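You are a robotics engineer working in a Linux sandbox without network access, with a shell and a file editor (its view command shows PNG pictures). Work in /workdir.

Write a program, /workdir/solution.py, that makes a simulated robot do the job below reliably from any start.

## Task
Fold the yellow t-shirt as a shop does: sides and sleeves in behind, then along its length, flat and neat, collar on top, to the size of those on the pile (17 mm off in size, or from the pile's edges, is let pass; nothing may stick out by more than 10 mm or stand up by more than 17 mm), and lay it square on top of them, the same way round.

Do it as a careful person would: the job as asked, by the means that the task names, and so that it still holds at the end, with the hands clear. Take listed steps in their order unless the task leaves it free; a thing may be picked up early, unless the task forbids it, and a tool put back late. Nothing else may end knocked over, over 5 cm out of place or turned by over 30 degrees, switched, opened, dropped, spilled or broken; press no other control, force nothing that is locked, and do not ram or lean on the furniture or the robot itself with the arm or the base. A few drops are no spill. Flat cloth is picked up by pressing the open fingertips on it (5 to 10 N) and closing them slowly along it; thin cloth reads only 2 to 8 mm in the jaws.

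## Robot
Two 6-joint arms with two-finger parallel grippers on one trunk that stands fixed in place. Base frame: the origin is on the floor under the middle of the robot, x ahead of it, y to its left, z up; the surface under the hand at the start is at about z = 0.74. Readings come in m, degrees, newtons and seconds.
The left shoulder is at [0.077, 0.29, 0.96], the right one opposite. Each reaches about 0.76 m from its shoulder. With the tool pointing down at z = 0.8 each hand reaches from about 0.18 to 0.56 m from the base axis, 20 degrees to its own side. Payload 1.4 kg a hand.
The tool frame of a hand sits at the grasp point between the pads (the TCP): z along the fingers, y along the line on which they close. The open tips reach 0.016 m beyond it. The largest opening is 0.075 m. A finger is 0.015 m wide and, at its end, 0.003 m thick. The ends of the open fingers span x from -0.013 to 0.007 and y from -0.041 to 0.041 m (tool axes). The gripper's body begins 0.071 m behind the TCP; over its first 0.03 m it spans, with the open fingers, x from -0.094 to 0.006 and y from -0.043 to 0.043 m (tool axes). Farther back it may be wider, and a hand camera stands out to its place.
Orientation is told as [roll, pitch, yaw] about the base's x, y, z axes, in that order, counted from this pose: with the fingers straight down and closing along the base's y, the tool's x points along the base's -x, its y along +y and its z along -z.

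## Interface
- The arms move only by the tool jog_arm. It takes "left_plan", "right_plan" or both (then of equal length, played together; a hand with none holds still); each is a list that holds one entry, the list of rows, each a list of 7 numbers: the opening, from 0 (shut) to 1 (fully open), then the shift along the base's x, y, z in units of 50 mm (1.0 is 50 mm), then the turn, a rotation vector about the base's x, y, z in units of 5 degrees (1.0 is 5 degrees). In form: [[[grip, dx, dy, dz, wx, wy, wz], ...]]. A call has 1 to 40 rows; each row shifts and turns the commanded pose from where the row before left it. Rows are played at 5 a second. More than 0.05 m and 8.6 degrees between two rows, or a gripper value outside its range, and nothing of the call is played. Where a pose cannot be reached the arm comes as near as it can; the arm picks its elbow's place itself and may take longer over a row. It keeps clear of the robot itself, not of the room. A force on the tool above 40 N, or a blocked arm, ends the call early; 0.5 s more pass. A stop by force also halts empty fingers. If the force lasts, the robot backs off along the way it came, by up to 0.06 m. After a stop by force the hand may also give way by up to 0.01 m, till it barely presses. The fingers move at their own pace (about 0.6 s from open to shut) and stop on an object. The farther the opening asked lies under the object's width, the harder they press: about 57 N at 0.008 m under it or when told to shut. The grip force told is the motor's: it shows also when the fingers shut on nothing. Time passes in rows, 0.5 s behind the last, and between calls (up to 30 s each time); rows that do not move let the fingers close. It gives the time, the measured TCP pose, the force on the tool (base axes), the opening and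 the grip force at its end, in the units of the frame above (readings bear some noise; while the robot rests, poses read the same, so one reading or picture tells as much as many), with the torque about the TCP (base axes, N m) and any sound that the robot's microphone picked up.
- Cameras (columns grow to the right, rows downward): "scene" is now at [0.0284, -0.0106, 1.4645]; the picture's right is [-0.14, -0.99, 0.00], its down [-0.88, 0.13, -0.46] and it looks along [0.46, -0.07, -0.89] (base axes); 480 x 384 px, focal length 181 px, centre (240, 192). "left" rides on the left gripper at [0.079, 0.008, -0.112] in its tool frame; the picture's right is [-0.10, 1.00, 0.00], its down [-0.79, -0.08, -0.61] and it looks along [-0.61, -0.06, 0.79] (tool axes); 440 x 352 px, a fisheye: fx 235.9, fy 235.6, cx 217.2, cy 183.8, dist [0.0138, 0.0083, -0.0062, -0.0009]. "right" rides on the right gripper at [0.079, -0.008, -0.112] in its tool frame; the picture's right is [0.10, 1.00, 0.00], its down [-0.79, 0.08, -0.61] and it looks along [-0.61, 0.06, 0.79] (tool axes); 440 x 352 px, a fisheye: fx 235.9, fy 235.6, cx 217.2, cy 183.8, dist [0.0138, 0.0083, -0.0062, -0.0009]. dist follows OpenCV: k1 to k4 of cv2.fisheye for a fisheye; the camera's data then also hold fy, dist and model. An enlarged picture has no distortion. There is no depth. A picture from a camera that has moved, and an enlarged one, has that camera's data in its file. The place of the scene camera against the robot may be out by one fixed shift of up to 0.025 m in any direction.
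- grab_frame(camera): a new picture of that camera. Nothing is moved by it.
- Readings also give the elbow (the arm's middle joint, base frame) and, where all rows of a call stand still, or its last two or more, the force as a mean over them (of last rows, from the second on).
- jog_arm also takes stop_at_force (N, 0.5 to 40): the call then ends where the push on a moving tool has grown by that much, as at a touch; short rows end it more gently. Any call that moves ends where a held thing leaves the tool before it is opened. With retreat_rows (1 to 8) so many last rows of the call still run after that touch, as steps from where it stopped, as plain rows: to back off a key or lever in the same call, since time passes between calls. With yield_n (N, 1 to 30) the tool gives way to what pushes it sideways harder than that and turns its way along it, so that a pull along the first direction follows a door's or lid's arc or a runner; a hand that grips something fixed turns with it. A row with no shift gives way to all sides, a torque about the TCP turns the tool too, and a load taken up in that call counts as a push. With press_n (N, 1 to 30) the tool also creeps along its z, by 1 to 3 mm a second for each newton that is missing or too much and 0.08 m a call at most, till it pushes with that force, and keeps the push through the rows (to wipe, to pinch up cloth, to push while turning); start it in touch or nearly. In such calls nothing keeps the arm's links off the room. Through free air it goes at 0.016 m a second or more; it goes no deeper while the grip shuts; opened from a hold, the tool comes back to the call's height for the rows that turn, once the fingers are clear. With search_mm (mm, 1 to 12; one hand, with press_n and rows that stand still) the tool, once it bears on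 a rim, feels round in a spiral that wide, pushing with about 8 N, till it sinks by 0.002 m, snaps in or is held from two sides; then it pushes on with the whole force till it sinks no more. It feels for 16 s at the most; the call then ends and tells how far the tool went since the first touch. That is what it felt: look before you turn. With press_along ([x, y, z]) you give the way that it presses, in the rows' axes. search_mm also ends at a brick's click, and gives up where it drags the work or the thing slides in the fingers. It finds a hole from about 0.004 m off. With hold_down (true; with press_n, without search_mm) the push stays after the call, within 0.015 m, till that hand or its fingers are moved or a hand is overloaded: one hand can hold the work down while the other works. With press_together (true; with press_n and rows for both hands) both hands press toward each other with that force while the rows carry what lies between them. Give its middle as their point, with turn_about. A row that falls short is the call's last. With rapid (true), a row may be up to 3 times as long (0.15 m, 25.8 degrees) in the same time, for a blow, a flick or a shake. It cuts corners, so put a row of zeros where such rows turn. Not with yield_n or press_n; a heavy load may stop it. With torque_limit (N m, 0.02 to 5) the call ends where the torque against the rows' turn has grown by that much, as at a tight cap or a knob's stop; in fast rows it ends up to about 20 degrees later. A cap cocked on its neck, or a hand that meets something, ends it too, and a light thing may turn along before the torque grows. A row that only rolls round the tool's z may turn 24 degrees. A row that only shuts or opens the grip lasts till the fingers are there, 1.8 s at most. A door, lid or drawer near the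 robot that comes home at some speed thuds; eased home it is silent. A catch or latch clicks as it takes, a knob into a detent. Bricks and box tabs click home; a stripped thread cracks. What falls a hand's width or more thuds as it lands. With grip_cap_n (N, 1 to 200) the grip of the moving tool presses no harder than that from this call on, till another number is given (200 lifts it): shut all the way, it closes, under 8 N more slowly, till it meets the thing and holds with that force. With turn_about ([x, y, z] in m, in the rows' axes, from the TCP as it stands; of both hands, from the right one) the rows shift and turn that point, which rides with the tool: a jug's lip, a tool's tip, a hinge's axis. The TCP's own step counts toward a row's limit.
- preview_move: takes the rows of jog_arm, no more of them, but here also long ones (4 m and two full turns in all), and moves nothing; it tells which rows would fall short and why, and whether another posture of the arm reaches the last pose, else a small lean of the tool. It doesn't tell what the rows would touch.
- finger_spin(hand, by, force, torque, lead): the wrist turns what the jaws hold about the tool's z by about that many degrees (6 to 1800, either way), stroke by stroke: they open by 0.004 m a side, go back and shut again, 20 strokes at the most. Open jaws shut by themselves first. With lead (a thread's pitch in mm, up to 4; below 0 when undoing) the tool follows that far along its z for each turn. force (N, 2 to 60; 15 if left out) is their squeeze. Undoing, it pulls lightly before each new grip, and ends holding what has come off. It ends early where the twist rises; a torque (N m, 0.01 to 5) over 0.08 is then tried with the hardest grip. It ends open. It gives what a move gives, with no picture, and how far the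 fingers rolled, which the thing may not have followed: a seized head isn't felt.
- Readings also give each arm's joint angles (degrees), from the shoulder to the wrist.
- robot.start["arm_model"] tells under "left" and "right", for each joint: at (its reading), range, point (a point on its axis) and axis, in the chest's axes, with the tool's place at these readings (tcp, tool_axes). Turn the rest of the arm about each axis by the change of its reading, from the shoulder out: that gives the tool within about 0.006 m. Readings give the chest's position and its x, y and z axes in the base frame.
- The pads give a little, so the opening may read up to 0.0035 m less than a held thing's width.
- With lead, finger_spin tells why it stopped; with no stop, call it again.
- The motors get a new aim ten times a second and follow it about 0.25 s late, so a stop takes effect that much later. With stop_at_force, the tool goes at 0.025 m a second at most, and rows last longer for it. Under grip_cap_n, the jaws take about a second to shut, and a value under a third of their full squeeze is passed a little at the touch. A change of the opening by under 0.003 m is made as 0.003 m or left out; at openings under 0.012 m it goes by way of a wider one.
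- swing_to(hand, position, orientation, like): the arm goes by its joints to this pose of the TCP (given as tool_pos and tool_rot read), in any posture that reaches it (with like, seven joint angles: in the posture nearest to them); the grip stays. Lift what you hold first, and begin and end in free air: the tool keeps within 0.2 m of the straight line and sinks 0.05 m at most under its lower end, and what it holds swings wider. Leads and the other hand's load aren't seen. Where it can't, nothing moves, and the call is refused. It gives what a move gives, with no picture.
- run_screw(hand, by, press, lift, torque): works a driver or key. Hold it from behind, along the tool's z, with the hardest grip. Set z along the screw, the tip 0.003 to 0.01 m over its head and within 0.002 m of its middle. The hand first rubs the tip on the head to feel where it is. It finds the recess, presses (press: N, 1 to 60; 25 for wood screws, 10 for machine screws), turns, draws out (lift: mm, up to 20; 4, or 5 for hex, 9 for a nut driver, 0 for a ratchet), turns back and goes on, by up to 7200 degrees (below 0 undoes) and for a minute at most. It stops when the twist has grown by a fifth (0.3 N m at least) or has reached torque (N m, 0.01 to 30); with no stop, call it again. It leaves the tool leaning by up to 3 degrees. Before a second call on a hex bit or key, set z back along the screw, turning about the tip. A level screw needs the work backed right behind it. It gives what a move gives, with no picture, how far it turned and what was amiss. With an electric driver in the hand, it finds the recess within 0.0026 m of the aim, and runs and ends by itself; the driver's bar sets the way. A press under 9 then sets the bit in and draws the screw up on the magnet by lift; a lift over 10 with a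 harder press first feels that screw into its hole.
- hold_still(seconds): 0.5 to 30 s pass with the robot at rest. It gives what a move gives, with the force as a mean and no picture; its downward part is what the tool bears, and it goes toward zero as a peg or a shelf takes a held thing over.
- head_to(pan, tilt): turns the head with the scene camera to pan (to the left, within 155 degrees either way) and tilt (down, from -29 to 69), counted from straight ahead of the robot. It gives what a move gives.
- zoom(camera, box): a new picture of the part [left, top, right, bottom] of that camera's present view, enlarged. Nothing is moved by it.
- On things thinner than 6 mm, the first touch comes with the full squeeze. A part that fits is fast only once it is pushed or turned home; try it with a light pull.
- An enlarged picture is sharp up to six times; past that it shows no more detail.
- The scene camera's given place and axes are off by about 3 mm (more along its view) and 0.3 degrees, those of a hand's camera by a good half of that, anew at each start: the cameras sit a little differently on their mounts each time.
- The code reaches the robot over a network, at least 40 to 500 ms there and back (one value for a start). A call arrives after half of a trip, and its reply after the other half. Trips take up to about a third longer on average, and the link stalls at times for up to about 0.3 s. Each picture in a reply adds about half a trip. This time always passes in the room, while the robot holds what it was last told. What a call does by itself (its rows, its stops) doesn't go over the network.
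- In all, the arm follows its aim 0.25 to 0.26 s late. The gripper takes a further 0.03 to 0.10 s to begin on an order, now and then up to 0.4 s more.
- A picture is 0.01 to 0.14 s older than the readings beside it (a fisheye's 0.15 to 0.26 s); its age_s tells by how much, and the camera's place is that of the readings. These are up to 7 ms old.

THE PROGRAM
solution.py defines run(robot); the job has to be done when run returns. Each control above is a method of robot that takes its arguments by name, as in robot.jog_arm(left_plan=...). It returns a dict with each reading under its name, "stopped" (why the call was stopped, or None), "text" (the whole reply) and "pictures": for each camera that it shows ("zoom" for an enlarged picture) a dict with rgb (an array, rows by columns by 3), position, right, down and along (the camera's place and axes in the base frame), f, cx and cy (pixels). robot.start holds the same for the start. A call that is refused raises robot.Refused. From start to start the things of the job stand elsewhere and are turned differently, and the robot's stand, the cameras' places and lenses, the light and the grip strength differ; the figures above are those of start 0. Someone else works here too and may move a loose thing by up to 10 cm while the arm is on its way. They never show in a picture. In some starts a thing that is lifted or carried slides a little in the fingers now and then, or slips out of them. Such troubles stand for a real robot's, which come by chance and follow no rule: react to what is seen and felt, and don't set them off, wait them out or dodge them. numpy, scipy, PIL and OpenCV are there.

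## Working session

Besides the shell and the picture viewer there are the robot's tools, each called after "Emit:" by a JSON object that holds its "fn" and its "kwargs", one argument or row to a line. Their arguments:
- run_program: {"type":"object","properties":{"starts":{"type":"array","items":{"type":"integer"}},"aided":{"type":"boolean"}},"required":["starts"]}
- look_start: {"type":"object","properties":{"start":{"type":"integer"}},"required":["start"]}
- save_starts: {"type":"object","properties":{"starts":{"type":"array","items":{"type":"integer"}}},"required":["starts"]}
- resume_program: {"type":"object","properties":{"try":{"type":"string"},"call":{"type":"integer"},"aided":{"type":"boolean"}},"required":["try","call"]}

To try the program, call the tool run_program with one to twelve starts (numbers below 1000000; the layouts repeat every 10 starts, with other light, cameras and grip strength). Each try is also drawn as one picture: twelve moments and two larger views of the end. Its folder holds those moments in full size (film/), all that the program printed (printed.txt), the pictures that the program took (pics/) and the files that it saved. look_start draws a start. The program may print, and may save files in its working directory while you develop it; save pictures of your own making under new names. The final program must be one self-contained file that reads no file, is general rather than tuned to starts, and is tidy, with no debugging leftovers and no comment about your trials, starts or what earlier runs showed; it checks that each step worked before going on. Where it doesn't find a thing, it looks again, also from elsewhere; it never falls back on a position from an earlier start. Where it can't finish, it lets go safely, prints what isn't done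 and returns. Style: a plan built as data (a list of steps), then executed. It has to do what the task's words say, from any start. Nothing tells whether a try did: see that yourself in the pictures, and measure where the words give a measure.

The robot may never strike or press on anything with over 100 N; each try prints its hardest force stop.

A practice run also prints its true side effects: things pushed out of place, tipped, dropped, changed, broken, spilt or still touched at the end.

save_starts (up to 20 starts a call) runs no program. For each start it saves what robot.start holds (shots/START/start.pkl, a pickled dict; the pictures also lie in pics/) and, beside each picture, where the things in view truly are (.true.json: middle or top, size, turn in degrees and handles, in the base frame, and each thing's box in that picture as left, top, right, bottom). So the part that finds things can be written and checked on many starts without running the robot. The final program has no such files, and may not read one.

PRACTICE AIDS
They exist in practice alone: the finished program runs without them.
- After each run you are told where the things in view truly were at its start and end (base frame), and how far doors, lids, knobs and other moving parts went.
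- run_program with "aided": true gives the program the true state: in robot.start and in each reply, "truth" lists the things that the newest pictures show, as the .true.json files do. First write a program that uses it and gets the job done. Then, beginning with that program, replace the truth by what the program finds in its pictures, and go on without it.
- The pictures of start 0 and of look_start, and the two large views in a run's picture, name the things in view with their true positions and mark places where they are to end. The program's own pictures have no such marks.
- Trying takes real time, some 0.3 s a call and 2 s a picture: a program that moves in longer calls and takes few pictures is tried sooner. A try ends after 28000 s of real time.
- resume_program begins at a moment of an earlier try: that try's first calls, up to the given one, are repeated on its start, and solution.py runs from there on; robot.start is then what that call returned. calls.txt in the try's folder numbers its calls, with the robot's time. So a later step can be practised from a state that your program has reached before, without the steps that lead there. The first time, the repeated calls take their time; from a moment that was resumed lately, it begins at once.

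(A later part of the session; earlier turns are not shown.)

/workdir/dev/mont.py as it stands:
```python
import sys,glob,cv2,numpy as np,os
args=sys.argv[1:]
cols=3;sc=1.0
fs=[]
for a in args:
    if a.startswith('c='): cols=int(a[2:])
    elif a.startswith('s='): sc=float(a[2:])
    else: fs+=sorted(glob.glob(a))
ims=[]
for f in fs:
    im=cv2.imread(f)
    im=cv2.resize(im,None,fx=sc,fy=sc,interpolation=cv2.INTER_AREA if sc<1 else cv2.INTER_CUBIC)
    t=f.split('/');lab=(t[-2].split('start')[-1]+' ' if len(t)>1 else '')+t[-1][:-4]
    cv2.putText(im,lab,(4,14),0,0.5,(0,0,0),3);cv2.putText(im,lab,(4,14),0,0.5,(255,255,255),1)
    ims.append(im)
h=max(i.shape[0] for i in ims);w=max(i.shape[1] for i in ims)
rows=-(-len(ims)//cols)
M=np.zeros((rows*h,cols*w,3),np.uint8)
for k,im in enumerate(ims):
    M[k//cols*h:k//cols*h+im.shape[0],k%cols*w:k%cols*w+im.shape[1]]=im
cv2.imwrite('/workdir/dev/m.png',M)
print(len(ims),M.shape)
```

Emit:
{"fn": "run_program", "kwargs": {
  "starts": [1030,1031,1032,1033,1034,1035,1036,1037,1038,1039]
}}

```text
start 1030: the program ran to its end; ended at 267 s after 149 calls; force stops 1, the hardest at 40 N; side effects: shirt board was pushed out of place; shirt pile was pushed out of place; picture: runs/032_start1030/film.png
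truly, at the start (base frame, m): yellow t-shirt middle [0.549, -0.022, 0.742], its own corners (two of the hem, then the upper outer ends) [[0.32, -0.191, 0.742], [0.316, 0.142, 0.742], [0.661, 0.232, 0.743], [0.667, -0.273, 0.743]], the middle of its top edge [0.752, -0.019, 0.742], 100% lying open; folded green t-shirt middle [0.484, -0.418, 0.78], turned -74.0 degrees; folded blue t-shirt middle [0.493, -0.406, 0.759], turned -76.0 degrees; linen board middle [0.488, -0.412, 0.744], turned -75.0 degrees
truly, at the end (base frame, m): yellow t-shirt middle [0.423, -0.474, 0.781], its own corners (two of the hem, then the upper outer ends) [[0.369, -0.352, 0.791], [0.417, -0.353, 0.796], [0.463, -0.474, 0.786], [0.375, -0.479, 0.775]], the middle of its top edge [0.376, -0.405, 0.79], 29% lying open; folded green t-shirt middle [0.45, -0.413, 0.772], turned -6.0 degrees
While trying to push the pile back into its place: a move ended early (stopped in row 11 (right hand): the force on the tool passed its limit at 40 N (the readings are from after the stop); the commanded pose is now the measured one).
FAULT 13 the pile does not stand where it should

start 1031: the program ran to its end; ended at 254 s after 123 calls; force stops 0; side effects: none; picture: runs/032_start1031/film.png
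truly, at the start (base frame, m): yellow t-shirt middle [0.525, 0.045, 0.742], its own corners (two of the hem, then the upper outer ends) [[0.255, -0.048, 0.742], [0.35, 0.271, 0.742], [0.707, 0.255, 0.743], [0.563, -0.229, 0.743]], the middle of its top edge [0.719, -0.012, 0.742], 100% lying open; folded green t-shirt middle [0.436, -0.368, 0.78], turned -77.0 degrees; folded blue t-shirt middle [0.447, -0.356, 0.759], turned -79.0 degrees; linen board middle [0.44, -0.363, 0.744], turned -78.0 degrees
truly, at the end (base frame, m): yellow t-shirt middle [0.437, -0.376, 0.802], its own corners (two of the hem, then the upper outer ends) [[0.539, -0.313, 0.799], [0.562, -0.385, 0.795], [0.453, -0.412, 0.799], [0.426, -0.344, 0.798]], the middle of its top edge [0.525, -0.351, 0.797], 29% lying open; folded green t-shirt middle [0.428, -0.374, 0.78], turned -75.0 degrees; folded blue t-shirt middle [0.449, -0.359, 0.759], turned -77.0 degrees; linen board middle [0.445, -0.363, 0.744], turned -75.0 degrees

start 1032: the program ran to its end; ended at 240 s after 141 calls; force stops 0; side effects: none; picture: runs/032_start1032/film.png
truly, at the start (base frame, m): yellow t-shirt middle [0.525, 0.061, 0.742], its own corners (two of the hem, then the upper outer ends) [[0.25, -0.014, 0.742], [0.366, 0.298, 0.742], [0.721, 0.257, 0.743], [0.544, -0.216, 0.743]], the middle of its top edge [0.715, -0.01, 0.742], 100% lying open; folded green t-shirt middle [0.503, -0.437, 0.78], turned -70.0 degrees; folded blue t-shirt middle [0.511, -0.427, 0.759], turned -73.0 degrees; linen board middle [0.506, -0.431, 0.744], turned -71.0 degrees
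truly, at the end (base frame, m): yellow t-shirt middle [0.49, -0.449, 0.803], its own corners (two of the hem, then the upper outer ends) [[0.58, -0.37, 0.801], [0.623, -0.423, 0.796], [0.489, -0.484, 0.795], [0.458, -0.421, 0.799]], the middle of its top edge [0.566, -0.399, 0.802], 30% lying open; folded green t-shirt middle [0.497, -0.454, 0.78], turned -67.0 degrees; folded blue t-shirt middle [0.506, -0.446, 0.759], turned -69.0 degrees; linen board middle [0.501, -0.447, 0.744], turned -68.0 degrees

start 1033: the program ran to its end; ended at 242 s after 136 calls; force stops 0; side effects: shirt board was pushed out of place; shirt pile was pushed out of place; shirt pile is still touched; shirt is still touched; shirt pile does not stay where it was left; picture: runs/032_start1033/film.png
truly, at the start (base frame, m): yellow t-shirt middle [0.497, 0.123, 0.742], its own corners (two of the hem, then the upper outer ends) [[0.274, -0.055, 0.742], [0.257, 0.278, 0.742], [0.599, 0.381, 0.743], [0.625, -0.123, 0.743]], the middle of its top edge [0.7, 0.134, 0.742], 100% lying open; folded green t-shirt middle [0.45, -0.359, 0.78], turned -103.0 degrees; folded blue t-shirt middle [0.46, -0.36, 0.759], turned -105.0 degrees; linen board middle [0.456, -0.356, 0.744], turned -104.0 degrees
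truly, at the end (base frame, m): yellow t-shirt middle [0.315, -0.279, 0.839], its own corners (two of the hem, then the upper outer ends) [[0.395, -0.192, 0.916], [0.427, -0.225, 0.896], [0.336, -0.336, 0.824], [0.292, -0.256, 0.837]], the middle of its top edge [0.357, -0.258, 0.868], 26% lying open; folded green t-shirt middle [0.327, -0.272, 0.825], turned -61.0 degrees; linen board middle [0.36, -0.244, 0.744], turned -61.0 degrees; folded blue t-shirt middle [0.37, -0.244, 0.759], turned -64.0 degrees
While trying to push the pile half way back: a move ended early (out of reach).
FAULT 12 (raised) a move ended early (out of reach)

start 1034: the program ran to its end; ended at 265 s after 142 calls; force stops 0; side effects: none; picture: runs/032_start1034/film.png
truly, at the start (base frame, m): yellow t-shirt middle [0.497, 0.01, 0.742], its own corners (two of the hem, then the upper outer ends) [[0.29, -0.186, 0.742], [0.245, 0.144, 0.742], [0.577, 0.275, 0.743], [0.645, -0.225, 0.743]], the middle of its top edge [0.698, 0.037, 0.742], 100% lying open; folded green t-shirt middle [0.469, -0.4, 0.78], turned -98.0 degrees; folded blue t-shirt middle [0.479, -0.404, 0.759], turned -100.0 degrees; linen board middle [0.475, -0.396, 0.744], turned -99.0 degrees
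truly, at the end (base frame, m): yellow t-shirt middle [0.449, -0.373, 0.803], its own corners (two of the hem, then the upper outer ends) [[0.562, -0.353, 0.802], [0.567, -0.405, 0.799], [0.425, -0.433, 0.8], [0.415, -0.313, 0.799]], the middle of its top edge [0.543, -0.376, 0.803], 28% lying open; folded green t-shirt middle [0.452, -0.38, 0.78], turned -97.0 degrees; folded blue t-shirt middle [0.465, -0.389, 0.759], turned -100.0 degrees; linen board middle [0.459, -0.373, 0.744], turned -96.0 degrees
While trying to turn the collar towards the robot: the left hand does not find the shirt where it was seen.

start 1035: the program ran to its end; ended at 257 s after 131 calls; force stops 0; side effects: none; picture: runs/032_start1035/film.png
truly, at the start (base frame, m): yellow t-shirt middle [0.465, 0.05, 0.742], its own corners (two of the hem, then the upper outer ends) [[0.186, -0.008, 0.742], [0.32, 0.296, 0.742], [0.671, 0.235, 0.743], [0.468, -0.227, 0.743]], the middle of its top edge [0.65, -0.031, 0.742], 100% lying open; folded green t-shirt middle [0.433, -0.383, 0.78], turned -89.0 degrees; folded blue t-shirt middle [0.443, -0.379, 0.759], turned -91.0 degrees; linen board middle [0.438, -0.378, 0.744], turned -90.0 degrees
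truly, at the end (base frame, m): yellow t-shirt middle [0.444, -0.389, 0.803], its own corners (two of the hem, then the upper outer ends) [[0.556, -0.345, 0.797], [0.563, -0.408, 0.792], [0.437, -0.452, 0.8], [0.421, -0.355, 0.799]], the middle of its top edge [0.531, -0.377, 0.797], 28% lying open; folded green t-shirt middle [0.431, -0.389, 0.78], turned -87.0 degrees; folded blue t-shirt middle [0.454, -0.382, 0.759], turned -89.0 degrees; linen board middle [0.448, -0.381, 0.744], turned -87.0 degrees

start 1036: the program ran to its end; ended at 208 s after 108 calls; force stops 0; side effects: shirt board was pushed out of place; picture: runs/032_start1036/film.png
truly, at the start (base frame, m): yellow t-shirt middle [0.473, 0.041, 0.742], its own corners (two of the hem, then the upper outer ends) [[0.267, -0.157, 0.742], [0.22, 0.173, 0.742], [0.551, 0.307, 0.743], [0.622, -0.193, 0.743]], the middle of its top edge [0.674, 0.069, 0.742], 100% lying open
truly, at the end (base frame, m): yellow t-shirt middle [0.638, -0.01, 0.754], its own corners (two of the hem, then the upper outer ends) [[0.748, 0.039, 0.751], [0.753, -0.01, 0.756], [0.63, -0.037, 0.755], [0.608, 0.015, 0.751]], the middle of its top edge [0.73, 0.015, 0.752], 26% lying open; folded green t-shirt middle [0.452, -0.241, 0.78], turned -71.0 degrees; folded blue t-shirt middle [0.46, -0.231, 0.759], turned -73.0 degrees; linen board middle [0.455, -0.235, 0.744], turned -72.0 degrees
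While trying to turn the collar towards the robot: the left hand does not find the shirt where it was seen.
FAULT 9 the pile does not stand where it should

start 1037: the program ran to its end; ended at 237 s after 117 calls; force stops 1, the hardest at 40 N; side effects: shirt board was pushed out of place; picture: runs/032_start1037/film.png
truly, at the start (base frame, m): yellow t-shirt middle [0.481, 0.055, 0.742], its own corners (two of the hem, then the upper outer ends) [[0.239, -0.095, 0.742], [0.262, 0.237, 0.742], [0.613, 0.298, 0.743], [0.578, -0.205, 0.743]], the middle of its top edge [0.683, 0.04, 0.742], 100% lying open; folded green t-shirt middle [0.473, -0.44, 0.78], turned -120.0 degrees; folded blue t-shirt middle [0.482, -0.436, 0.759], turned -122.0 degrees; linen board middle [0.48, -0.438, 0.744], turned -121.0 degrees
truly, at the end (base frame, m): yellow t-shirt middle [0.644, 0.002, 0.754], its own corners (two of the hem, then the upper outer ends) [[0.747, 0.029, 0.753], [0.748, -0.024, 0.757], [0.631, -0.06, 0.749], [0.629, 0.021, 0.753]], the middle of its top edge [0.744, 0.018, 0.752], 25% lying open; folded green t-shirt middle [0.466, -0.228, 0.78], turned -72.0 degrees; folded blue t-shirt middle [0.475, -0.218, 0.759], turned -75.0 degrees; linen board middle [0.469, -0.221, 0.744], turned -73.0 degrees
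While trying to fold the shoulders over to the hem: a move ended early (stopped in row 6 (right hand): the force on the tool passed its limit at 40 N (the readings are from after the stop); the commanded pose is now the measured one).
FAULT 9 the pile does not stand where it should

start 1038: the program ran to its end; ended at 246 s after 113 calls; force stops 1, the hardest at 40 N; side effects: shirt board was pushed out of place; picture: runs/032_start1038/film.png
truly, at the start (base frame, m): yellow t-shirt middle [0.513, 0.041, 0.742], its own corners (two of the hem, then the upper outer ends) [[0.239, -0.039, 0.742], [0.35, 0.275, 0.742], [0.705, 0.24, 0.743], [0.537, -0.235, 0.743]], the middle of its top edge [0.704, -0.027, 0.742], 100% lying open; folded green t-shirt middle [0.412, -0.434, 0.78], turned -89.0 degrees; folded blue t-shirt middle [0.422, -0.43, 0.759], turned -92.0 degrees; linen board middle [0.417, -0.429, 0.744], turned -91.0 degrees
truly, at the end (base frame, m): yellow t-shirt middle [0.637, -0.012, 0.754], its own corners (two of the hem, then the upper outer ends) [[0.757, 0.037, 0.758], [0.74, -0.01, 0.757], [0.637, -0.033, 0.753], [0.569, 0.004, 0.745]], the middle of its top edge [0.728, 0.005, 0.748], 27% lying open
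While trying to push the pile in front of the shirt: a move ended early (stopped in row 9 (right hand): the force on the tool passed its limit at 40 N (the readings are from after the stop); the commanded pose is now the measured one).
FAULT 10 the pile does not stand where it should

start 1039: the program ran to its end; ended at 248 s after 115 calls; force stops 0; side effects: none; picture: runs/032_start1039/film.png
truly, at the start (base frame, m): yellow t-shirt middle [0.549, 0.052, 0.742], its own corners (two of the hem, then the upper outer ends) [[0.401, -0.193, 0.742], [0.27, 0.113, 0.742], [0.555, 0.329, 0.743], [0.753, -0.135, 0.743]], the middle of its top edge [0.735, 0.131, 0.742], 100% lying open; folded green t-shirt middle [0.514, -0.449, 0.78], turned -63.0 degrees; folded blue t-shirt middle [0.52, -0.445, 0.759], turned -65.0 degrees; linen board middle [0.516, -0.442, 0.744], turned -64.0 degrees
truly, at the end (base frame, m): yellow t-shirt middle [0.519, -0.453, 0.803], its own corners (two of the hem, then the upper outer ends) [[0.609, -0.389, 0.801], [0.635, -0.448, 0.802], [0.541, -0.47, 0.798], [0.499, -0.406, 0.8]], the middle of its top edge [0.604, -0.399, 0.801], 29% lying open; folded green t-shirt middle [0.525, -0.453, 0.78], turned -63.0 degrees; folded blue t-shirt middle [0.532, -0.449, 0.759], turned -65.0 degrees; linen board middle [0.528, -0.446, 0.744], turned -64.0 degrees
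```

View /workdir/runs/032_start1035/film.png

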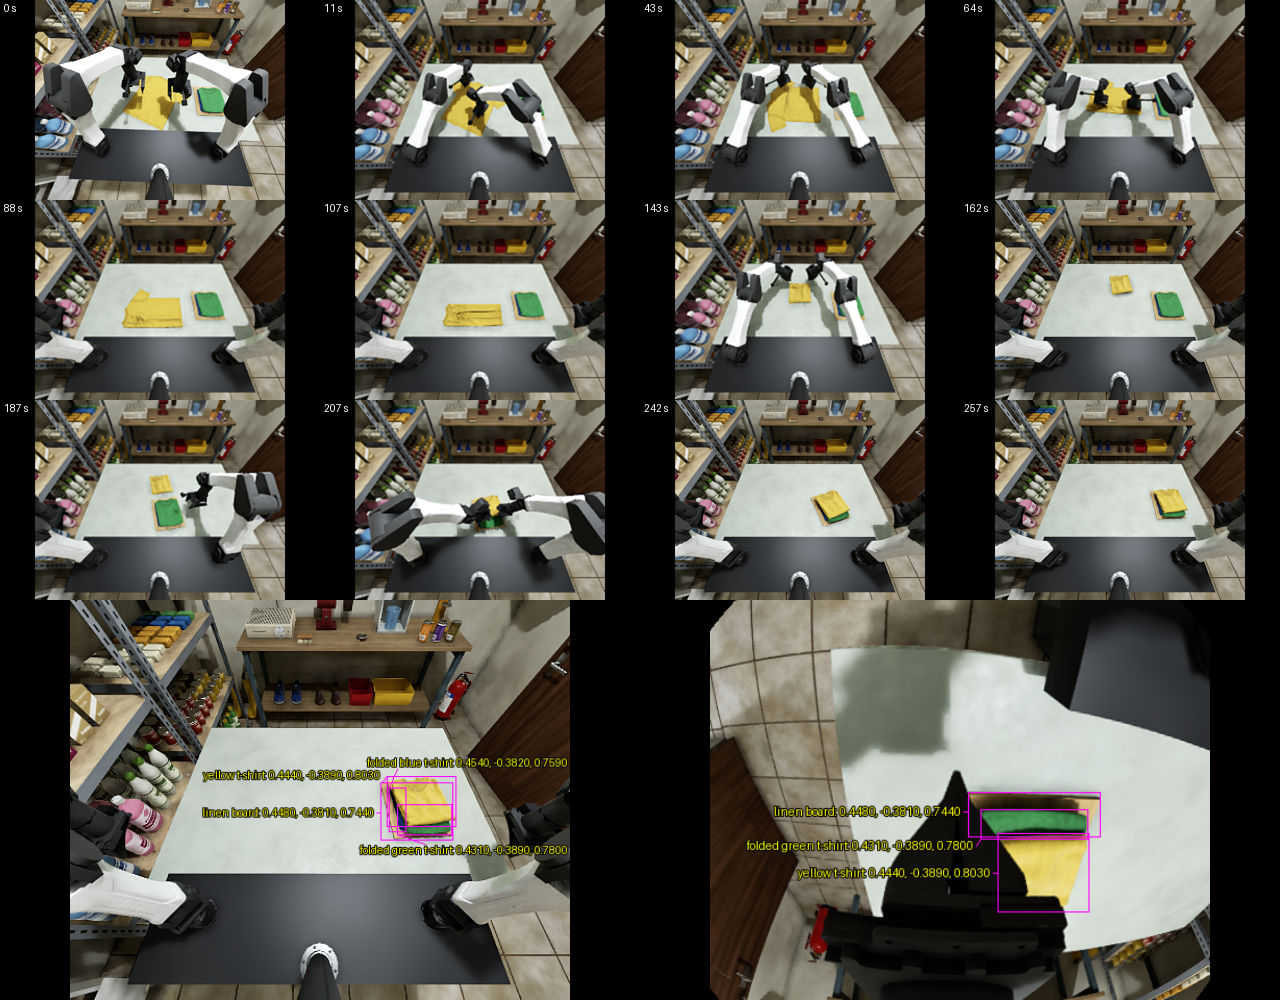

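```bash
cd /workdir; for s in 1030 1031 1032 1033 1034 1035 1036 1037 1038 1039; do echo "=== $s"; sed -n '/^## 7/,$p' runs/032_start$s/log.txt | grep -E "^##|shirt c=|pile c=|miss|PRINT|FAULT|IGNORED" | sed -E 's/ (left|right|end)=\[[^]]*\]//g' | awk '{if($0!=p)print; p=$0}' | cut -c1-130; done
```

```text
=== 1030
## 7 fold the shoulders over to the hem
   60 shirt c=[449.4  -7.9] h=1.1 ax=1.3 W=182 L=222 res=2.2 out=9.5 in=-16.8
## 8 make room for the pile
   67 shirt c=[553.2 -27.6] h=11.5 ax=10.2 W=179 L=222 res=2.3 out=12.2 in=-11.4
## 9 push the pile half way to the shirt
   69 pile c=[ 383.9 -460.4] h=17.3 ax=17.1 W=178 L=223 res=1.6 out=4.0 in=-9.0
   75 pile c=[ 321.7 -286.6] h=19.2 ax=19.7 W=177 L=223 res=1.3 out=3.1 in=-7.9
## 10 push the pile in front of the shirt
   77 pile c=[ 321.8 -286.8] h=19.2 ax=19.6 W=177 L=223 res=1.3 out=3.1 in=-8.2
   83 pile c=[268.9 -88.5] h=11.8 ax=11.4 W=176 L=221 res=1.4 out=6.8 in=-7.7
## 11 pull the shirt onto the pile
   85 pile c=[268.8 -89.2] h=12.1 ax=11.4 W=176 L=221 res=1.4 out=7.2 in=-7.7
   87 shirt c=[549.7 -24. ] h=12.4 ax=10.2 W=179 L=219 res=2.2 out=13.6 in=-7.7
  104 miss collar,sides,hands 109.4 [-96.5  -8.3] [-53.7  -2.7]
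  112 shirt c=[273.3 -91.6] h=20.2 ax=17.1 W=188 L=209 res=2.4 out=15.0 in=-12.1
## 12 push the pile half way back
  114 pile c=[ 278.  -100.9] h=13.5 ax=17.1 W=188 L=211 res=1.8 out=11.8 in=-10.9
  119 pile c=[ 326.8 -294.2] h=20.6 ax=25.0 W=191 L=209 res=2.3 out=13.6 in=-13.4
## 13 push the pile back into its place
  121 pile c=[ 325.7 -293.2] h=21.1 ax=24.9 W=191 L=209 res=2.5 out=13.8 in=-14.5
  126 pile c=[ 460.  -323.8] h=-70.4 ax=-69.0 W=195 L=208 res=2.9 out=11.7 in=-20.5
  128 pile c=[ 460.1 -324. ] h=-70.6 ax=-69.1 W=195 L=208 res=2.8 out=12.1 in=-19.7
  133 pile c=[ 313.7 -468.6] h=8.5 ax=4.1 W=202 L=223 res=6.2 out=30.3 in=-20.4
  135 pile c=[ 309.4 -455.8] h=14.6 ax=5.1 W=203 L=226 res=5.3 out=17.8 in=-42.3
  140 pile c=[ 312.2 -472.2] h=15.0 ax=6.5 W=202 L=225 res=5.2 out=19.3 in=-41.0
  142 pile c=[ 313. -475.] h=12.6 ax=5.4 W=204 L=224 res=5.4 out=13.9 in=-44.1
PRINT While trying to push the pile back into its place: a move ended early (stopped in row 11 (right hand): the force on the tool
  148 shirt c=[ 314.  -482.8] h=14.6 ax=6.9 W=203 L=221 res=5.4 out=16.4 in=-35.8
FAULT the pile does not stand where it should
=== 1031
## 7 fold the shoulders over to the hem
   67 shirt c=[454.9 -36. ] h=8.8 ax=8.8 W=188 L=222 res=1.5 out=10.4 in=-10.8
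## 8 make room for the pile
   74 shirt c=[546.1 -45.3] h=6.4 ax=6.2 W=183 L=226 res=1.7 out=7.4 in=-11.4
## 9 push the pile half way to the shirt
   76 pile c=[ 319.1 -409.2] h=13.7 ax=14.0 W=178 L=223 res=1.5 out=3.4 in=-8.8
   82 pile c=[ 290.4 -296.8] h=18.8 ax=19.7 W=178 L=224 res=1.3 out=2.7 in=-7.8
## 10 push the pile in front of the shirt
   84 pile c=[ 290.3 -297.1] h=18.9 ax=19.7 W=178 L=223 res=1.3 out=3.0 in=-8.1
   90 pile c=[ 239.  -104.9] h=12.5 ax=11.8 W=177 L=222 res=1.4 out=5.5 in=-7.4
## 11 pull the shirt onto the pile
   92 pile c=[ 238.4 -103.4] h=12.3 ax=11.9 W=177 L=222 res=1.3 out=6.0 in=-7.4
   94 shirt c=[545.2 -42.4] h=6.7 ax=6.2 W=183 L=225 res=1.7 out=7.5 in=-13.3
  101 miss collar,sides,hands 115.6 [-104.3   88.1] [-57.1  -2.8]
  109 shirt c=[240.8 -95.8] h=7.9 ax=9.7 W=196 L=215 res=1.8 out=12.8 in=-8.7
## 12 push the pile half way back
  111 pile c=[240.8 -90.8] h=8.2 ax=9.6 W=196 L=216 res=1.8 out=10.7 in=-9.8
  116 pile c=[ 289.9 -289.5] h=16.1 ax=18.2 W=201 L=216 res=2.0 out=10.9 in=-9.9
## 13 push the pile back into its place
  118 pile c=[ 290.8 -287.6] h=15.8 ax=18.2 W=201 L=217 res=2.0 out=9.0 in=-10.9
  123 pile c=[ 325.4 -404.5] h=13.1 ax=14.8 W=204 L=215 res=1.8 out=12.3 in=-10.0
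=== 1032
## 7 fold the shoulders over to the hem
   75 shirt c=[447.6   4.7] h=1.2 ax=1.9 W=187 L=228 res=2.3 out=6.6 in=-17.7
## 8 make room for the pile
   82 shirt c=[542.9 -20.2] h=12.3 ax=10.6 W=182 L=224 res=1.8 out=11.3 in=-9.3
## 9 push the pile half way to the shirt
   84 pile c=[ 397.9 -473. ] h=21.1 ax=21.0 W=181 L=225 res=1.6 out=4.1 in=-9.8
   90 pile c=[ 310.9 -268.4] h=19.2 ax=19.7 W=179 L=224 res=1.3 out=3.1 in=-7.9
## 10 push the pile in front of the shirt
   92 pile c=[ 311.1 -268.7] h=19.2 ax=19.7 W=179 L=224 res=1.3 out=3.0 in=-8.0
   98 pile c=[263.  -78.4] h=11.9 ax=11.4 W=177 L=224 res=1.3 out=3.0 in=-7.2
## 11 pull the shirt onto the pile
  100 pile c=[262.1 -76.9] h=12.0 ax=11.4 W=177 L=224 res=1.3 out=3.9 in=-7.2
  102 shirt c=[542.9 -20. ] h=13.4 ax=10.5 W=182 L=224 res=1.7 out=11.2 in=-7.2
  119 miss collar,sides,hands 118.9 [-95.1   2.3] [-55.7  -4.5]
  127 shirt c=[270.3 -60. ] h=16.5 ax=18.9 W=189 L=226 res=2.0 out=6.7 in=-10.8
## 12 push the pile half way back
  129 pile c=[271.5 -59.3] h=14.9 ax=19.0 W=190 L=227 res=2.1 out=5.2 in=-13.1
  134 pile c=[ 308. -255.] h=20.2 ax=24.4 W=190 L=227 res=1.7 out=6.0 in=-12.2
## 13 push the pile back into its place
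  136 pile c=[ 308.2 -254.9] h=19.6 ax=24.5 W=190 L=228 res=1.7 out=5.7 in=-12.6
  141 pile c=[ 393.9 -465.1] h=25.7 ax=33.1 W=194 L=228 res=1.8 out=8.9 in=-12.2
=== 1033
## 7 fold the shoulders over to the hem
   67 shirt c=[458.7  19.1] h=1.4 ax=1.0 W=182 L=223 res=1.4 out=8.7 in=-10.9
## 8 make room for the pile
   74 shirt c=[563.3 -15.2] h=12.9 ax=14.1 W=179 L=224 res=1.5 out=10.3 in=-9.9
## 9 push the pile half way to the shirt
   76 pile c=[ 350.3 -328.6] h=-12.2 ax=-11.6 W=177 L=225 res=1.3 out=2.9 in=-9.7
   82 pile c=[ 328.4 -281.6] h=10.6 ax=10.4 W=178 L=223 res=1.4 out=3.7 in=-9.0
   84 pile c=[ 328.  -280.9] h=10.8 ax=10.4 W=178 L=223 res=1.4 out=4.3 in=-8.6
   90 pile c=[ 329.3 -283.1] h=11.8 ax=11.2 W=178 L=224 res=1.3 out=2.8 in=-8.5
## 10 push the pile in front of the shirt
   92 pile c=[ 328. -281.] h=11.5 ax=11.2 W=178 L=223 res=1.3 out=3.6 in=-8.4
   98 pile c=[290.6 -69.2] h=9.1 ax=9.0 W=177 L=222 res=1.4 out=5.8 in=-8.1
## 11 pull the shirt onto the pile
  100 pile c=[290.7 -69.4] h=9.2 ax=9.0 W=177 L=222 res=1.4 out=5.8 in=-8.2
  102 shirt c=[563.1 -13.3] h=12.5 ax=14.1 W=179 L=224 res=1.5 out=11.0 in=-10.4
  108 miss collar,sides,hands 107.5 [-90.5   8.7] [-54.   -3.8]
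  116 shirt c=[288.7 -57.3] h=8.8 ax=13.2 W=182 L=196 res=1.4 out=7.0 in=-11.6
## 12 push the pile half way back
  118 pile c=[288.8 -58.5] h=8.8 ax=13.5 W=182 L=196 res=1.6 out=7.0 in=-11.5
  123 pile c=[ 394.8 -109.1] h=-75.2 ax=-76.4 W=180 L=198 res=2.5 out=12.5 in=-11.5
  125 pile c=[ 394.8 -108.9] h=-75.8 ax=-76.4 W=180 L=198 res=2.5 out=12.7 in=-10.6
  130 pile c=[ 309.9 -140.3] h=-60.5 ax=-61.6 W=181 L=198 res=2.7 out=9.3 in=-10.4
  132 pile c=[ 310.  -140.2] h=-60.4 ax=-61.2 W=183 L=198 res=2.9 out=10.7 in=-11.2
PRINT While trying to push the pile half way back: a move ended early (out of reach).
FAULT (raised) a move ended early (out of reach)
=== 1034
## 7 fold the shoulders over to the hem
   68 shirt c=[460.    4.4] h=-2.7 ax=-0.8 W=182 L=220 res=1.8 out=13.5 in=-12.1
## 8 make room for the pile
   75 shirt c=[566.  -44.5] h=9.9 ax=14.2 W=180 L=223 res=2.0 out=9.0 in=-15.4
## 9 push the pile half way to the shirt
   77 pile c=[ 369.1 -392.6] h=-7.0 ax=-6.6 W=177 L=224 res=1.5 out=4.1 in=-9.9
   83 pile c=[ 339.3 -312.6] h=16.4 ax=16.7 W=178 L=223 res=1.4 out=3.1 in=-8.7
   85 pile c=[ 339.6 -313.8] h=16.4 ax=16.7 W=177 L=223 res=1.4 out=3.1 in=-8.6
   91 pile c=[ 332.7 -292.3] h=17.6 ax=18.1 W=177 L=223 res=1.3 out=3.2 in=-8.8
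## 10 push the pile in front of the shirt
   93 pile c=[ 332.9 -293.2] h=17.7 ax=18.1 W=177 L=223 res=1.3 out=3.1 in=-8.8
   99 pile c=[285.6 -87.7] h=8.6 ax=8.2 W=176 L=223 res=1.3 out=3.8 in=-7.9
## 11 pull the shirt onto the pile
  101 pile c=[285.4 -88.5] h=8.8 ax=8.2 W=176 L=223 res=1.4 out=4.2 in=-8.0
  103 shirt c=[566.5 -47. ] h=9.3 ax=14.3 W=180 L=223 res=1.9 out=9.7 in=-13.5
  120 miss collar,sides,hands 122.6 [-91.1  -6.4] [-53.8  -5.9]
  128 shirt c=[302.4 -95.9] h=13.0 ax=16.4 W=184 L=225 res=1.7 out=4.0 in=-14.5
## 12 push the pile half way back
  130 pile c=[301. -93.] h=15.7 ax=16.3 W=184 L=224 res=1.8 out=6.6 in=-13.1
  135 pile c=[ 349.1 -283.6] h=24.0 ax=25.7 W=189 L=225 res=1.9 out=6.7 in=-12.8
## 13 push the pile back into its place
  137 pile c=[ 350.2 -285.7] h=23.9 ax=26.1 W=189 L=225 res=2.7 out=17.4 in=-13.2
  142 pile c=[ 365.2 -384.4] h=3.1 ax=4.6 W=196 L=224 res=3.5 out=9.6 in=-12.3
=== 1035
## 7 fold the shoulders over to the hem
   74 shirt c=[454.1   1. ] h=-1.2 ax=0.9 W=182 L=221 res=2.0 out=9.4 in=-12.9
## 8 make room for the pile
   81 shirt c=[550.  -22.9] h=6.4 ax=10.1 W=179 L=221 res=1.8 out=11.3 in=-11.1
## 9 push the pile half way to the shirt
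   83 pile c=[ 325.1 -381.4] h=2.5 ax=2.1 W=177 L=222 res=1.5 out=5.7 in=-8.6
   89 pile c=[ 309.1 -278.7] h=18.5 ax=18.9 W=177 L=223 res=1.4 out=3.7 in=-8.2
## 10 push the pile in front of the shirt
   91 pile c=[ 308.4 -276.5] h=18.5 ax=18.9 W=177 L=223 res=1.4 out=3.2 in=-7.9
   97 pile c=[258.6 -81.8] h=11.2 ax=11.1 W=176 L=222 res=1.3 out=5.4 in=-6.7
## 11 pull the shirt onto the pile
   99 pile c=[258.3 -81.4] h=11.1 ax=11.1 W=176 L=222 res=1.3 out=5.4 in=-6.6
  101 shirt c=[550.2 -24. ] h=4.1 ax=10.1 W=179 L=221 res=1.7 out=11.1 in=-11.0
  108 miss collar,sides,hands 113.9 [-96.4  -7.7] [-52.9  -3.5]
  117 shirt c=[265.1 -80.3] h=7.6 ax=15.4 W=187 L=211 res=2.1 out=11.4 in=-10.3
## 12 push the pile half way back
  119 pile c=[260.7 -73.2] h=8.8 ax=15.2 W=185 L=209 res=2.8 out=15.1 in=-14.6
  124 pile c=[ 315.1 -268.5] h=19.7 ax=23.8 W=189 L=211 res=2.0 out=12.8 in=-8.4
## 13 push the pile back into its place
  126 pile c=[ 316.8 -271. ] h=17.9 ax=23.9 W=190 L=212 res=2.0 out=10.8 in=-11.2
  131 pile c=[ 336.2 -376.2] h=-1.0 ax=8.6 W=192 L=207 res=2.9 out=16.3 in=-12.1
=== 1036
## 7 fold the shoulders over to the hem
   68 shirt c=[452.8  -7.9] h=-1.9 ax=-0.8 W=180 L=224 res=2.1 out=7.1 in=-11.4
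## 8 make room for the pile
   75 shirt c=[559.6 -43.6] h=9.9 ax=11.3 W=176 L=225 res=2.2 out=8.3 in=-10.1
## 9 push the pile half way to the shirt
   77 pile c=[ 414.7 -394.2] h=-2.5 ax=-2.3 W=177 L=224 res=1.5 out=3.6 in=-9.7
   83 pile c=[ 360.6 -289.2] h=20.1 ax=20.2 W=177 L=223 res=1.4 out=3.0 in=-8.8
   85 pile c=[ 360.7 -289.5] h=20.2 ax=20.2 W=177 L=223 res=1.4 out=3.1 in=-8.7
   91 pile c=[ 360.7 -289.3] h=20.1 ax=20.2 W=177 L=223 res=1.4 out=3.1 in=-8.3
   93 pile c=[ 360.1 -288.2] h=19.9 ax=20.2 W=177 L=223 res=1.4 out=3.2 in=-8.5
   99 pile c=[ 360.4 -288.4] h=20.0 ax=20.2 W=177 L=223 res=1.4 out=2.9 in=-8.6
  101 pile c=[ 360.5 -288.7] h=20.0 ax=20.2 W=177 L=223 res=1.4 out=3.0 in=-8.5
  107 pile c=[ 360.3 -288.1] h=19.9 ax=20.2 W=177 L=223 res=1.4 out=2.9 in=-8.6
FAULT the pile does not stand where it should
=== 1037
## 7 fold the shoulders over to the hem
PRINT While trying to fold the shoulders over to the hem: a move ended early (stopped in row 6 (right hand): the force on the tool
   62 shirt c=[432.7  -2.1] h=182.4 ax=182.7 W=181 L=449 res=1.3 out=3.7 in=-7.7
   64 pile c=[ 362.4 -387.1] h=-29.6 ax=-28.7 W=175 L=225 res=1.1 out=2.5 in=-8.7
   77 shirt c=[425.4   4.9] h=4.2 ax=4.0 W=183 L=218 res=1.6 out=7.4 in=-12.1
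## 8 make room for the pile
   84 shirt c=[527.  -22.4] h=10.3 ax=8.4 W=180 L=218 res=1.5 out=8.3 in=-8.4
## 9 push the pile half way to the shirt
   86 pile c=[ 362.5 -386.6] h=-29.8 ax=-28.8 W=175 L=225 res=1.1 out=2.9 in=-8.9
   92 pile c=[ 349.1 -281.1] h=17.2 ax=17.7 W=177 L=223 res=1.4 out=3.1 in=-8.0
   94 pile c=[ 349.1 -281. ] h=17.2 ax=17.7 W=177 L=223 res=1.4 out=3.0 in=-7.9
  100 pile c=[ 348.  -278.8] h=18.2 ax=18.7 W=177 L=223 res=1.4 out=3.0 in=-8.3
  102 pile c=[ 347.8 -278.2] h=18.1 ax=18.6 W=177 L=223 res=1.4 out=3.0 in=-8.3
  108 pile c=[ 344.3 -268.1] h=18.4 ax=18.9 W=177 L=223 res=1.4 out=3.4 in=-8.4
  110 pile c=[ 344.2 -268.2] h=18.4 ax=18.9 W=177 L=223 res=1.4 out=3.5 in=-8.4
  116 pile c=[ 344.3 -268.6] h=18.5 ax=18.9 W=177 L=223 res=1.4 out=3.6 in=-8.4
FAULT the pile does not stand where it should
=== 1038
## 7 fold the shoulders over to the hem
   62 shirt c=[462.7  22.3] h=1.3 ax=2.9 W=181 L=228 res=2.5 out=7.5 in=-19.6
## 8 make room for the pile
   69 shirt c=[556.    7.2] h=2.9 ax=6.3 W=178 L=230 res=2.6 out=6.7 in=-21.7
## 9 push the pile half way to the shirt
   71 pile c=[ 307.6 -424. ] h=0.6 ax=1.2 W=178 L=223 res=1.5 out=4.7 in=-8.3
   77 pile c=[ 288.3 -280.4] h=18.2 ax=18.8 W=178 L=224 res=1.3 out=3.1 in=-7.9
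## 10 push the pile in front of the shirt
   79 pile c=[ 288.  -279.6] h=18.0 ax=18.8 W=178 L=224 res=1.3 out=3.0 in=-8.3
   85 pile c=[240.9 -98. ] h=11.2 ax=10.8 W=177 L=222 res=1.3 out=6.0 in=-6.8
   87 pile c=[ 242.5 -100.3] h=11.0 ax=10.8 W=177 L=224 res=1.3 out=4.2 in=-7.0
   93 pile c=[ 242.8 -100.6] h=11.0 ax=10.8 W=177 L=224 res=1.3 out=3.9 in=-7.0
   95 pile c=[ 242.3 -100. ] h=11.2 ax=10.9 W=177 L=224 res=1.3 out=4.5 in=-7.0
PRINT While trying to push the pile in front of the shirt: a move ended early (stopped in row 9 (right hand): the force on the too
  102 shirt c=[553.1  10.1] h=-0.4 ax=6.3 W=179 L=228 res=2.2 out=9.4 in=-14.2
  104 pile c=[241.1 -98.4] h=11.3 ax=10.8 W=177 L=223 res=1.3 out=5.8 in=-7.0
  106 pile c=[242.5 -99.8] h=11.0 ax=10.8 W=177 L=224 res=1.3 out=4.2 in=-6.9
  112 pile c=[241.2 -98.8] h=11.3 ax=10.9 W=177 L=223 res=1.3 out=5.8 in=-7.0
FAULT the pile does not stand where it should
=== 1039
## 7 fold the shoulders over to the hem
   60 shirt c=[436.6   1.3] h=2.6 ax=3.3 W=190 L=217 res=1.3 out=6.0 in=-5.9
## 8 make room for the pile
   67 shirt c=[534.5 -25.9] h=7.9 ax=9.4 W=185 L=217 res=1.2 out=5.5 in=-6.9
## 9 push the pile half way to the shirt
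   69 pile c=[ 394.9 -503.8] h=27.6 ax=27.5 W=178 L=223 res=1.7 out=3.3 in=-9.0
   75 pile c=[ 299.  -280.3] h=18.8 ax=19.6 W=177 L=223 res=1.4 out=3.3 in=-8.1
## 10 push the pile in front of the shirt
   77 pile c=[ 298.8 -279.3] h=18.7 ax=19.5 W=177 L=223 res=1.4 out=3.4 in=-8.1
   83 pile c=[249.3 -85.2] h=12.0 ax=11.2 W=176 L=222 res=1.4 out=5.8 in=-6.6
## 11 pull the shirt onto the pile
   85 pile c=[249.  -83.9] h=11.7 ax=11.2 W=176 L=222 res=1.3 out=5.6 in=-6.8
   87 shirt c=[534.5 -26.8] h=8.2 ax=9.4 W=185 L=217 res=1.2 out=5.8 in=-6.5
   93 miss collar,sides,hands 123.9 [-102.1  -11.3] [-52.5  -2.6]
  101 shirt c=[257.6 -94.2] h=12.2 ax=13.3 W=196 L=218 res=2.1 out=13.5 in=-13.4
## 12 push the pile half way back
  103 pile c=[257.5 -94.1] h=12.7 ax=13.4 W=196 L=217 res=2.2 out=13.4 in=-13.3
  108 pile c=[ 308.3 -278.5] h=20.5 ax=21.9 W=191 L=219 res=2.1 out=7.9 in=-12.6
## 13 push the pile back into its place
  110 pile c=[ 307.8 -276.1] h=20.6 ax=22.0 W=191 L=219 res=2.2 out=8.4 in=-13.9
  115 pile c=[ 409.3 -499.3] h=28.3 ax=28.7 W=193 L=220 res=2.4 out=8.9 in=-12.8
```

```bash
cd /workdir; python dev/fitview.py c=5 s=1.2 w=.3 h=.32 m=0 'runs/032_start103?/state_7.pkl' 'runs/032_start103?/state_8.pkl'
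```

```text
(1540, 1800, 3)
```

View /workdir/dev/m.png

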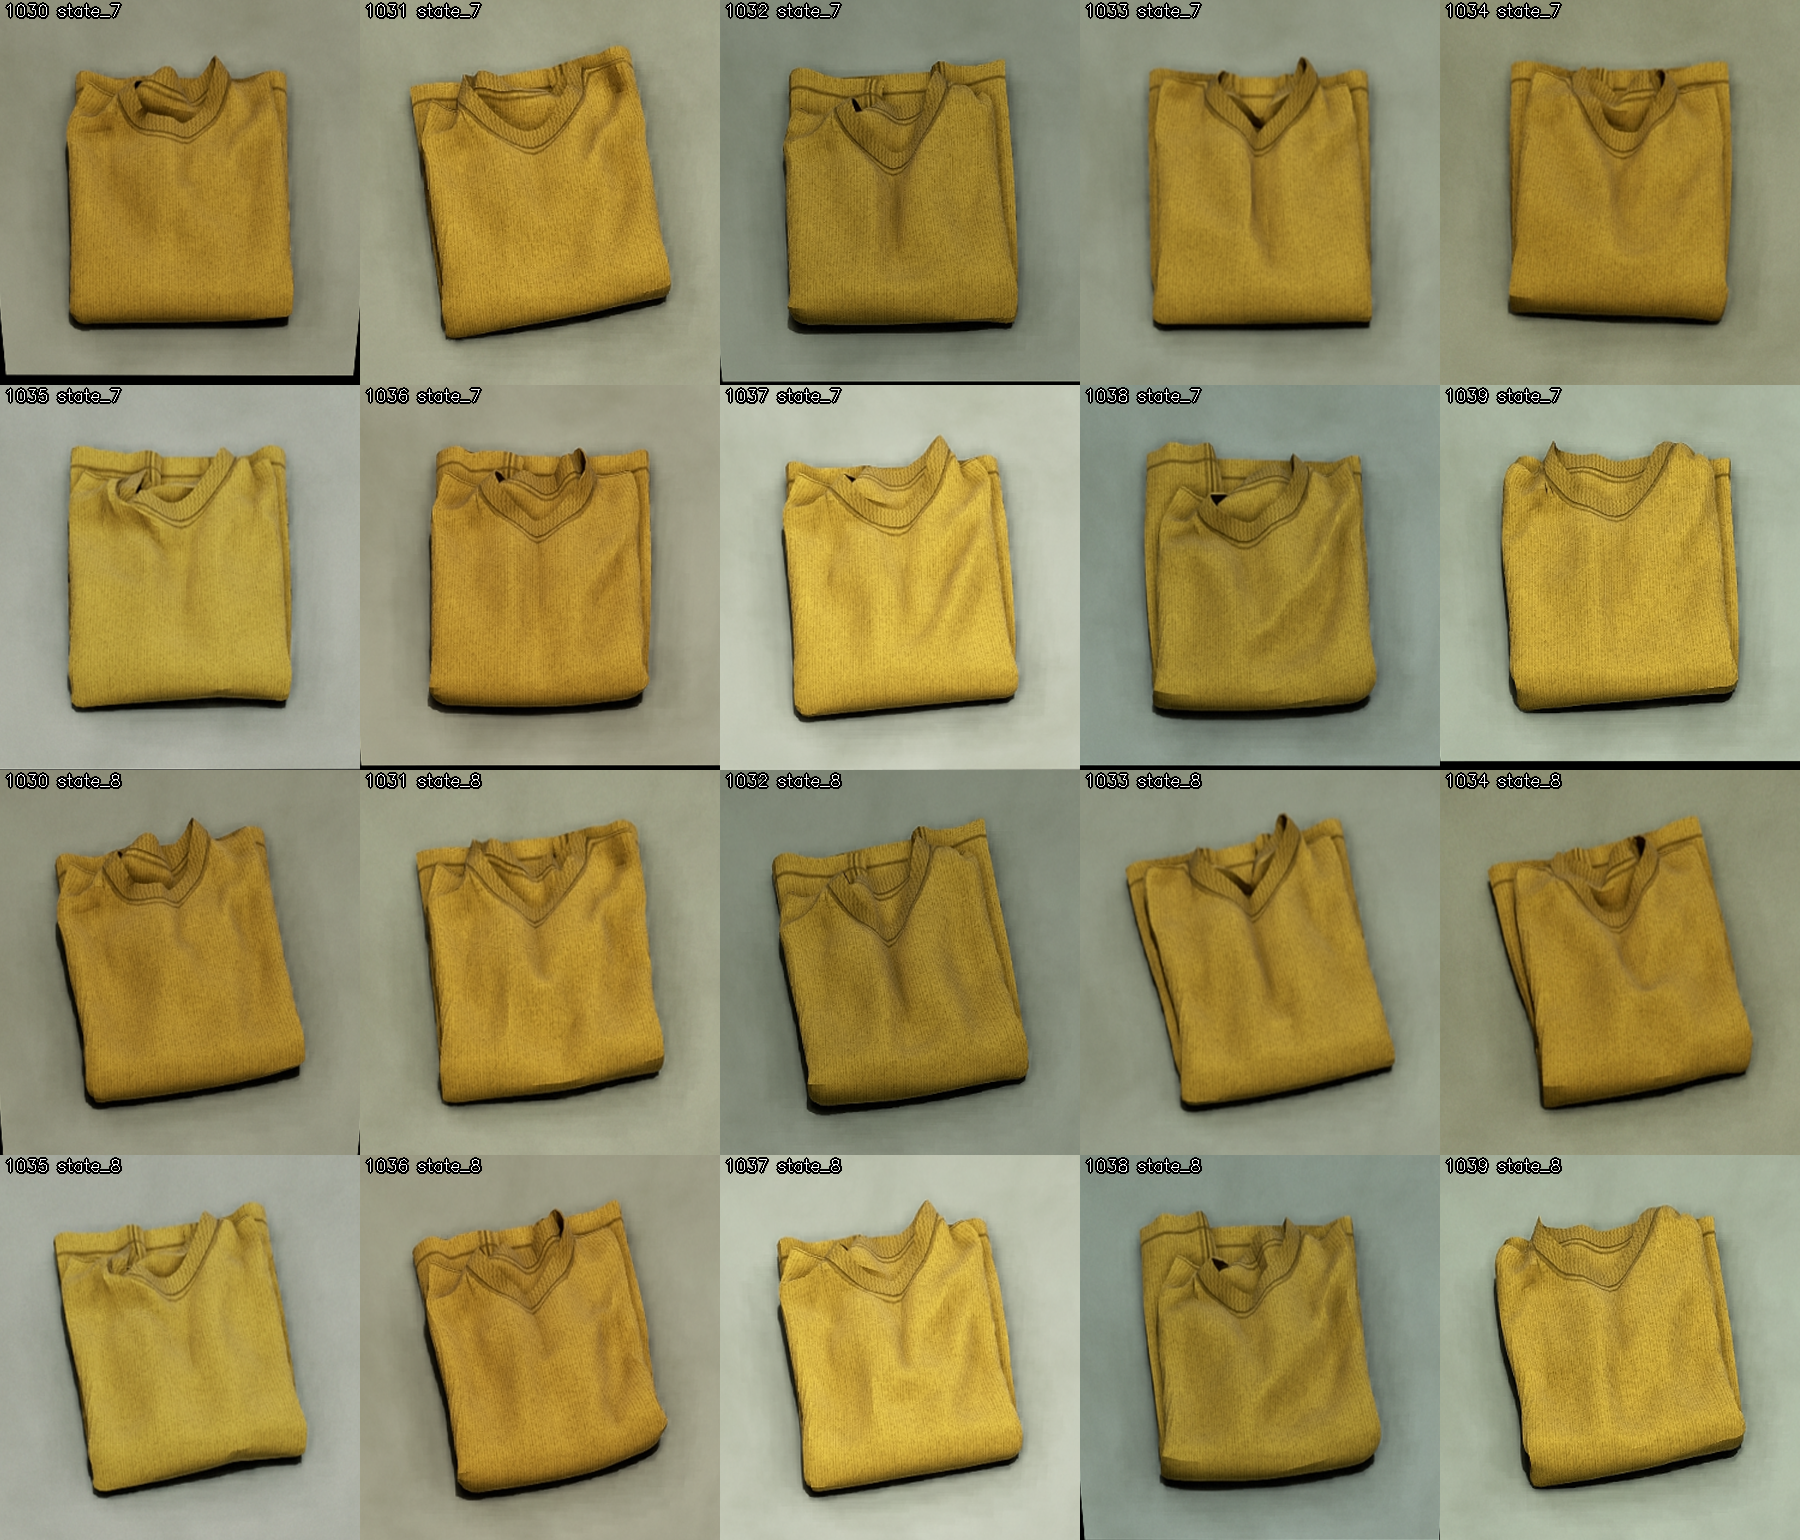

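```bash
cd /workdir; python dev/fitview.py c=5 s=1.1 w=.33 h=.34 m=0 'runs/032_start103?/state_11.pkl'; cp dev/m.png dev/m1.png; ls runs/032_start1032 | grep s11; python dev/mont.py runs/032_start1032/s11f*zoom.png runs/032_start1032/s11_104*.png runs/032_start1032/s11f*left.png
```

```text
(750, 1815, 3)
s11_100_zoom.pkl
s11_100_zoom.png
s11_102_zoom.pkl
s11_102_zoom.png
s11_104_left.pkl
s11_104_left.png
s11_105_right.pkl
s11_105_right.png
s11_119_zoom.pkl
s11_119_zoom.png
s11_127_zoom.pkl
s11_127_zoom.png
s11f_108_left.pkl
s11f_108_left.png
s11f_109_zoom.pkl
s11f_109_zoom.png
s11f_111_left.pkl
s11f_111_left.png
s11f_112_zoom.pkl
s11f_112_zoom.png
s11f_114_left.pkl
s11f_114_left.png
s11f_115_zoom.pkl
s11f_115_zoom.png
s11f_117_left.pkl
s11f_117_left.png
s11f_118_zoom.pkl
s11f_118_zoom.png
s11l_121_left.pkl
s11l_121_left.png
s11l_122_right.pkl
s11l_122_right.png
s11l_123_zoom.pkl
s11l_123_zoom.png
9 (1152, 1440, 3)
```

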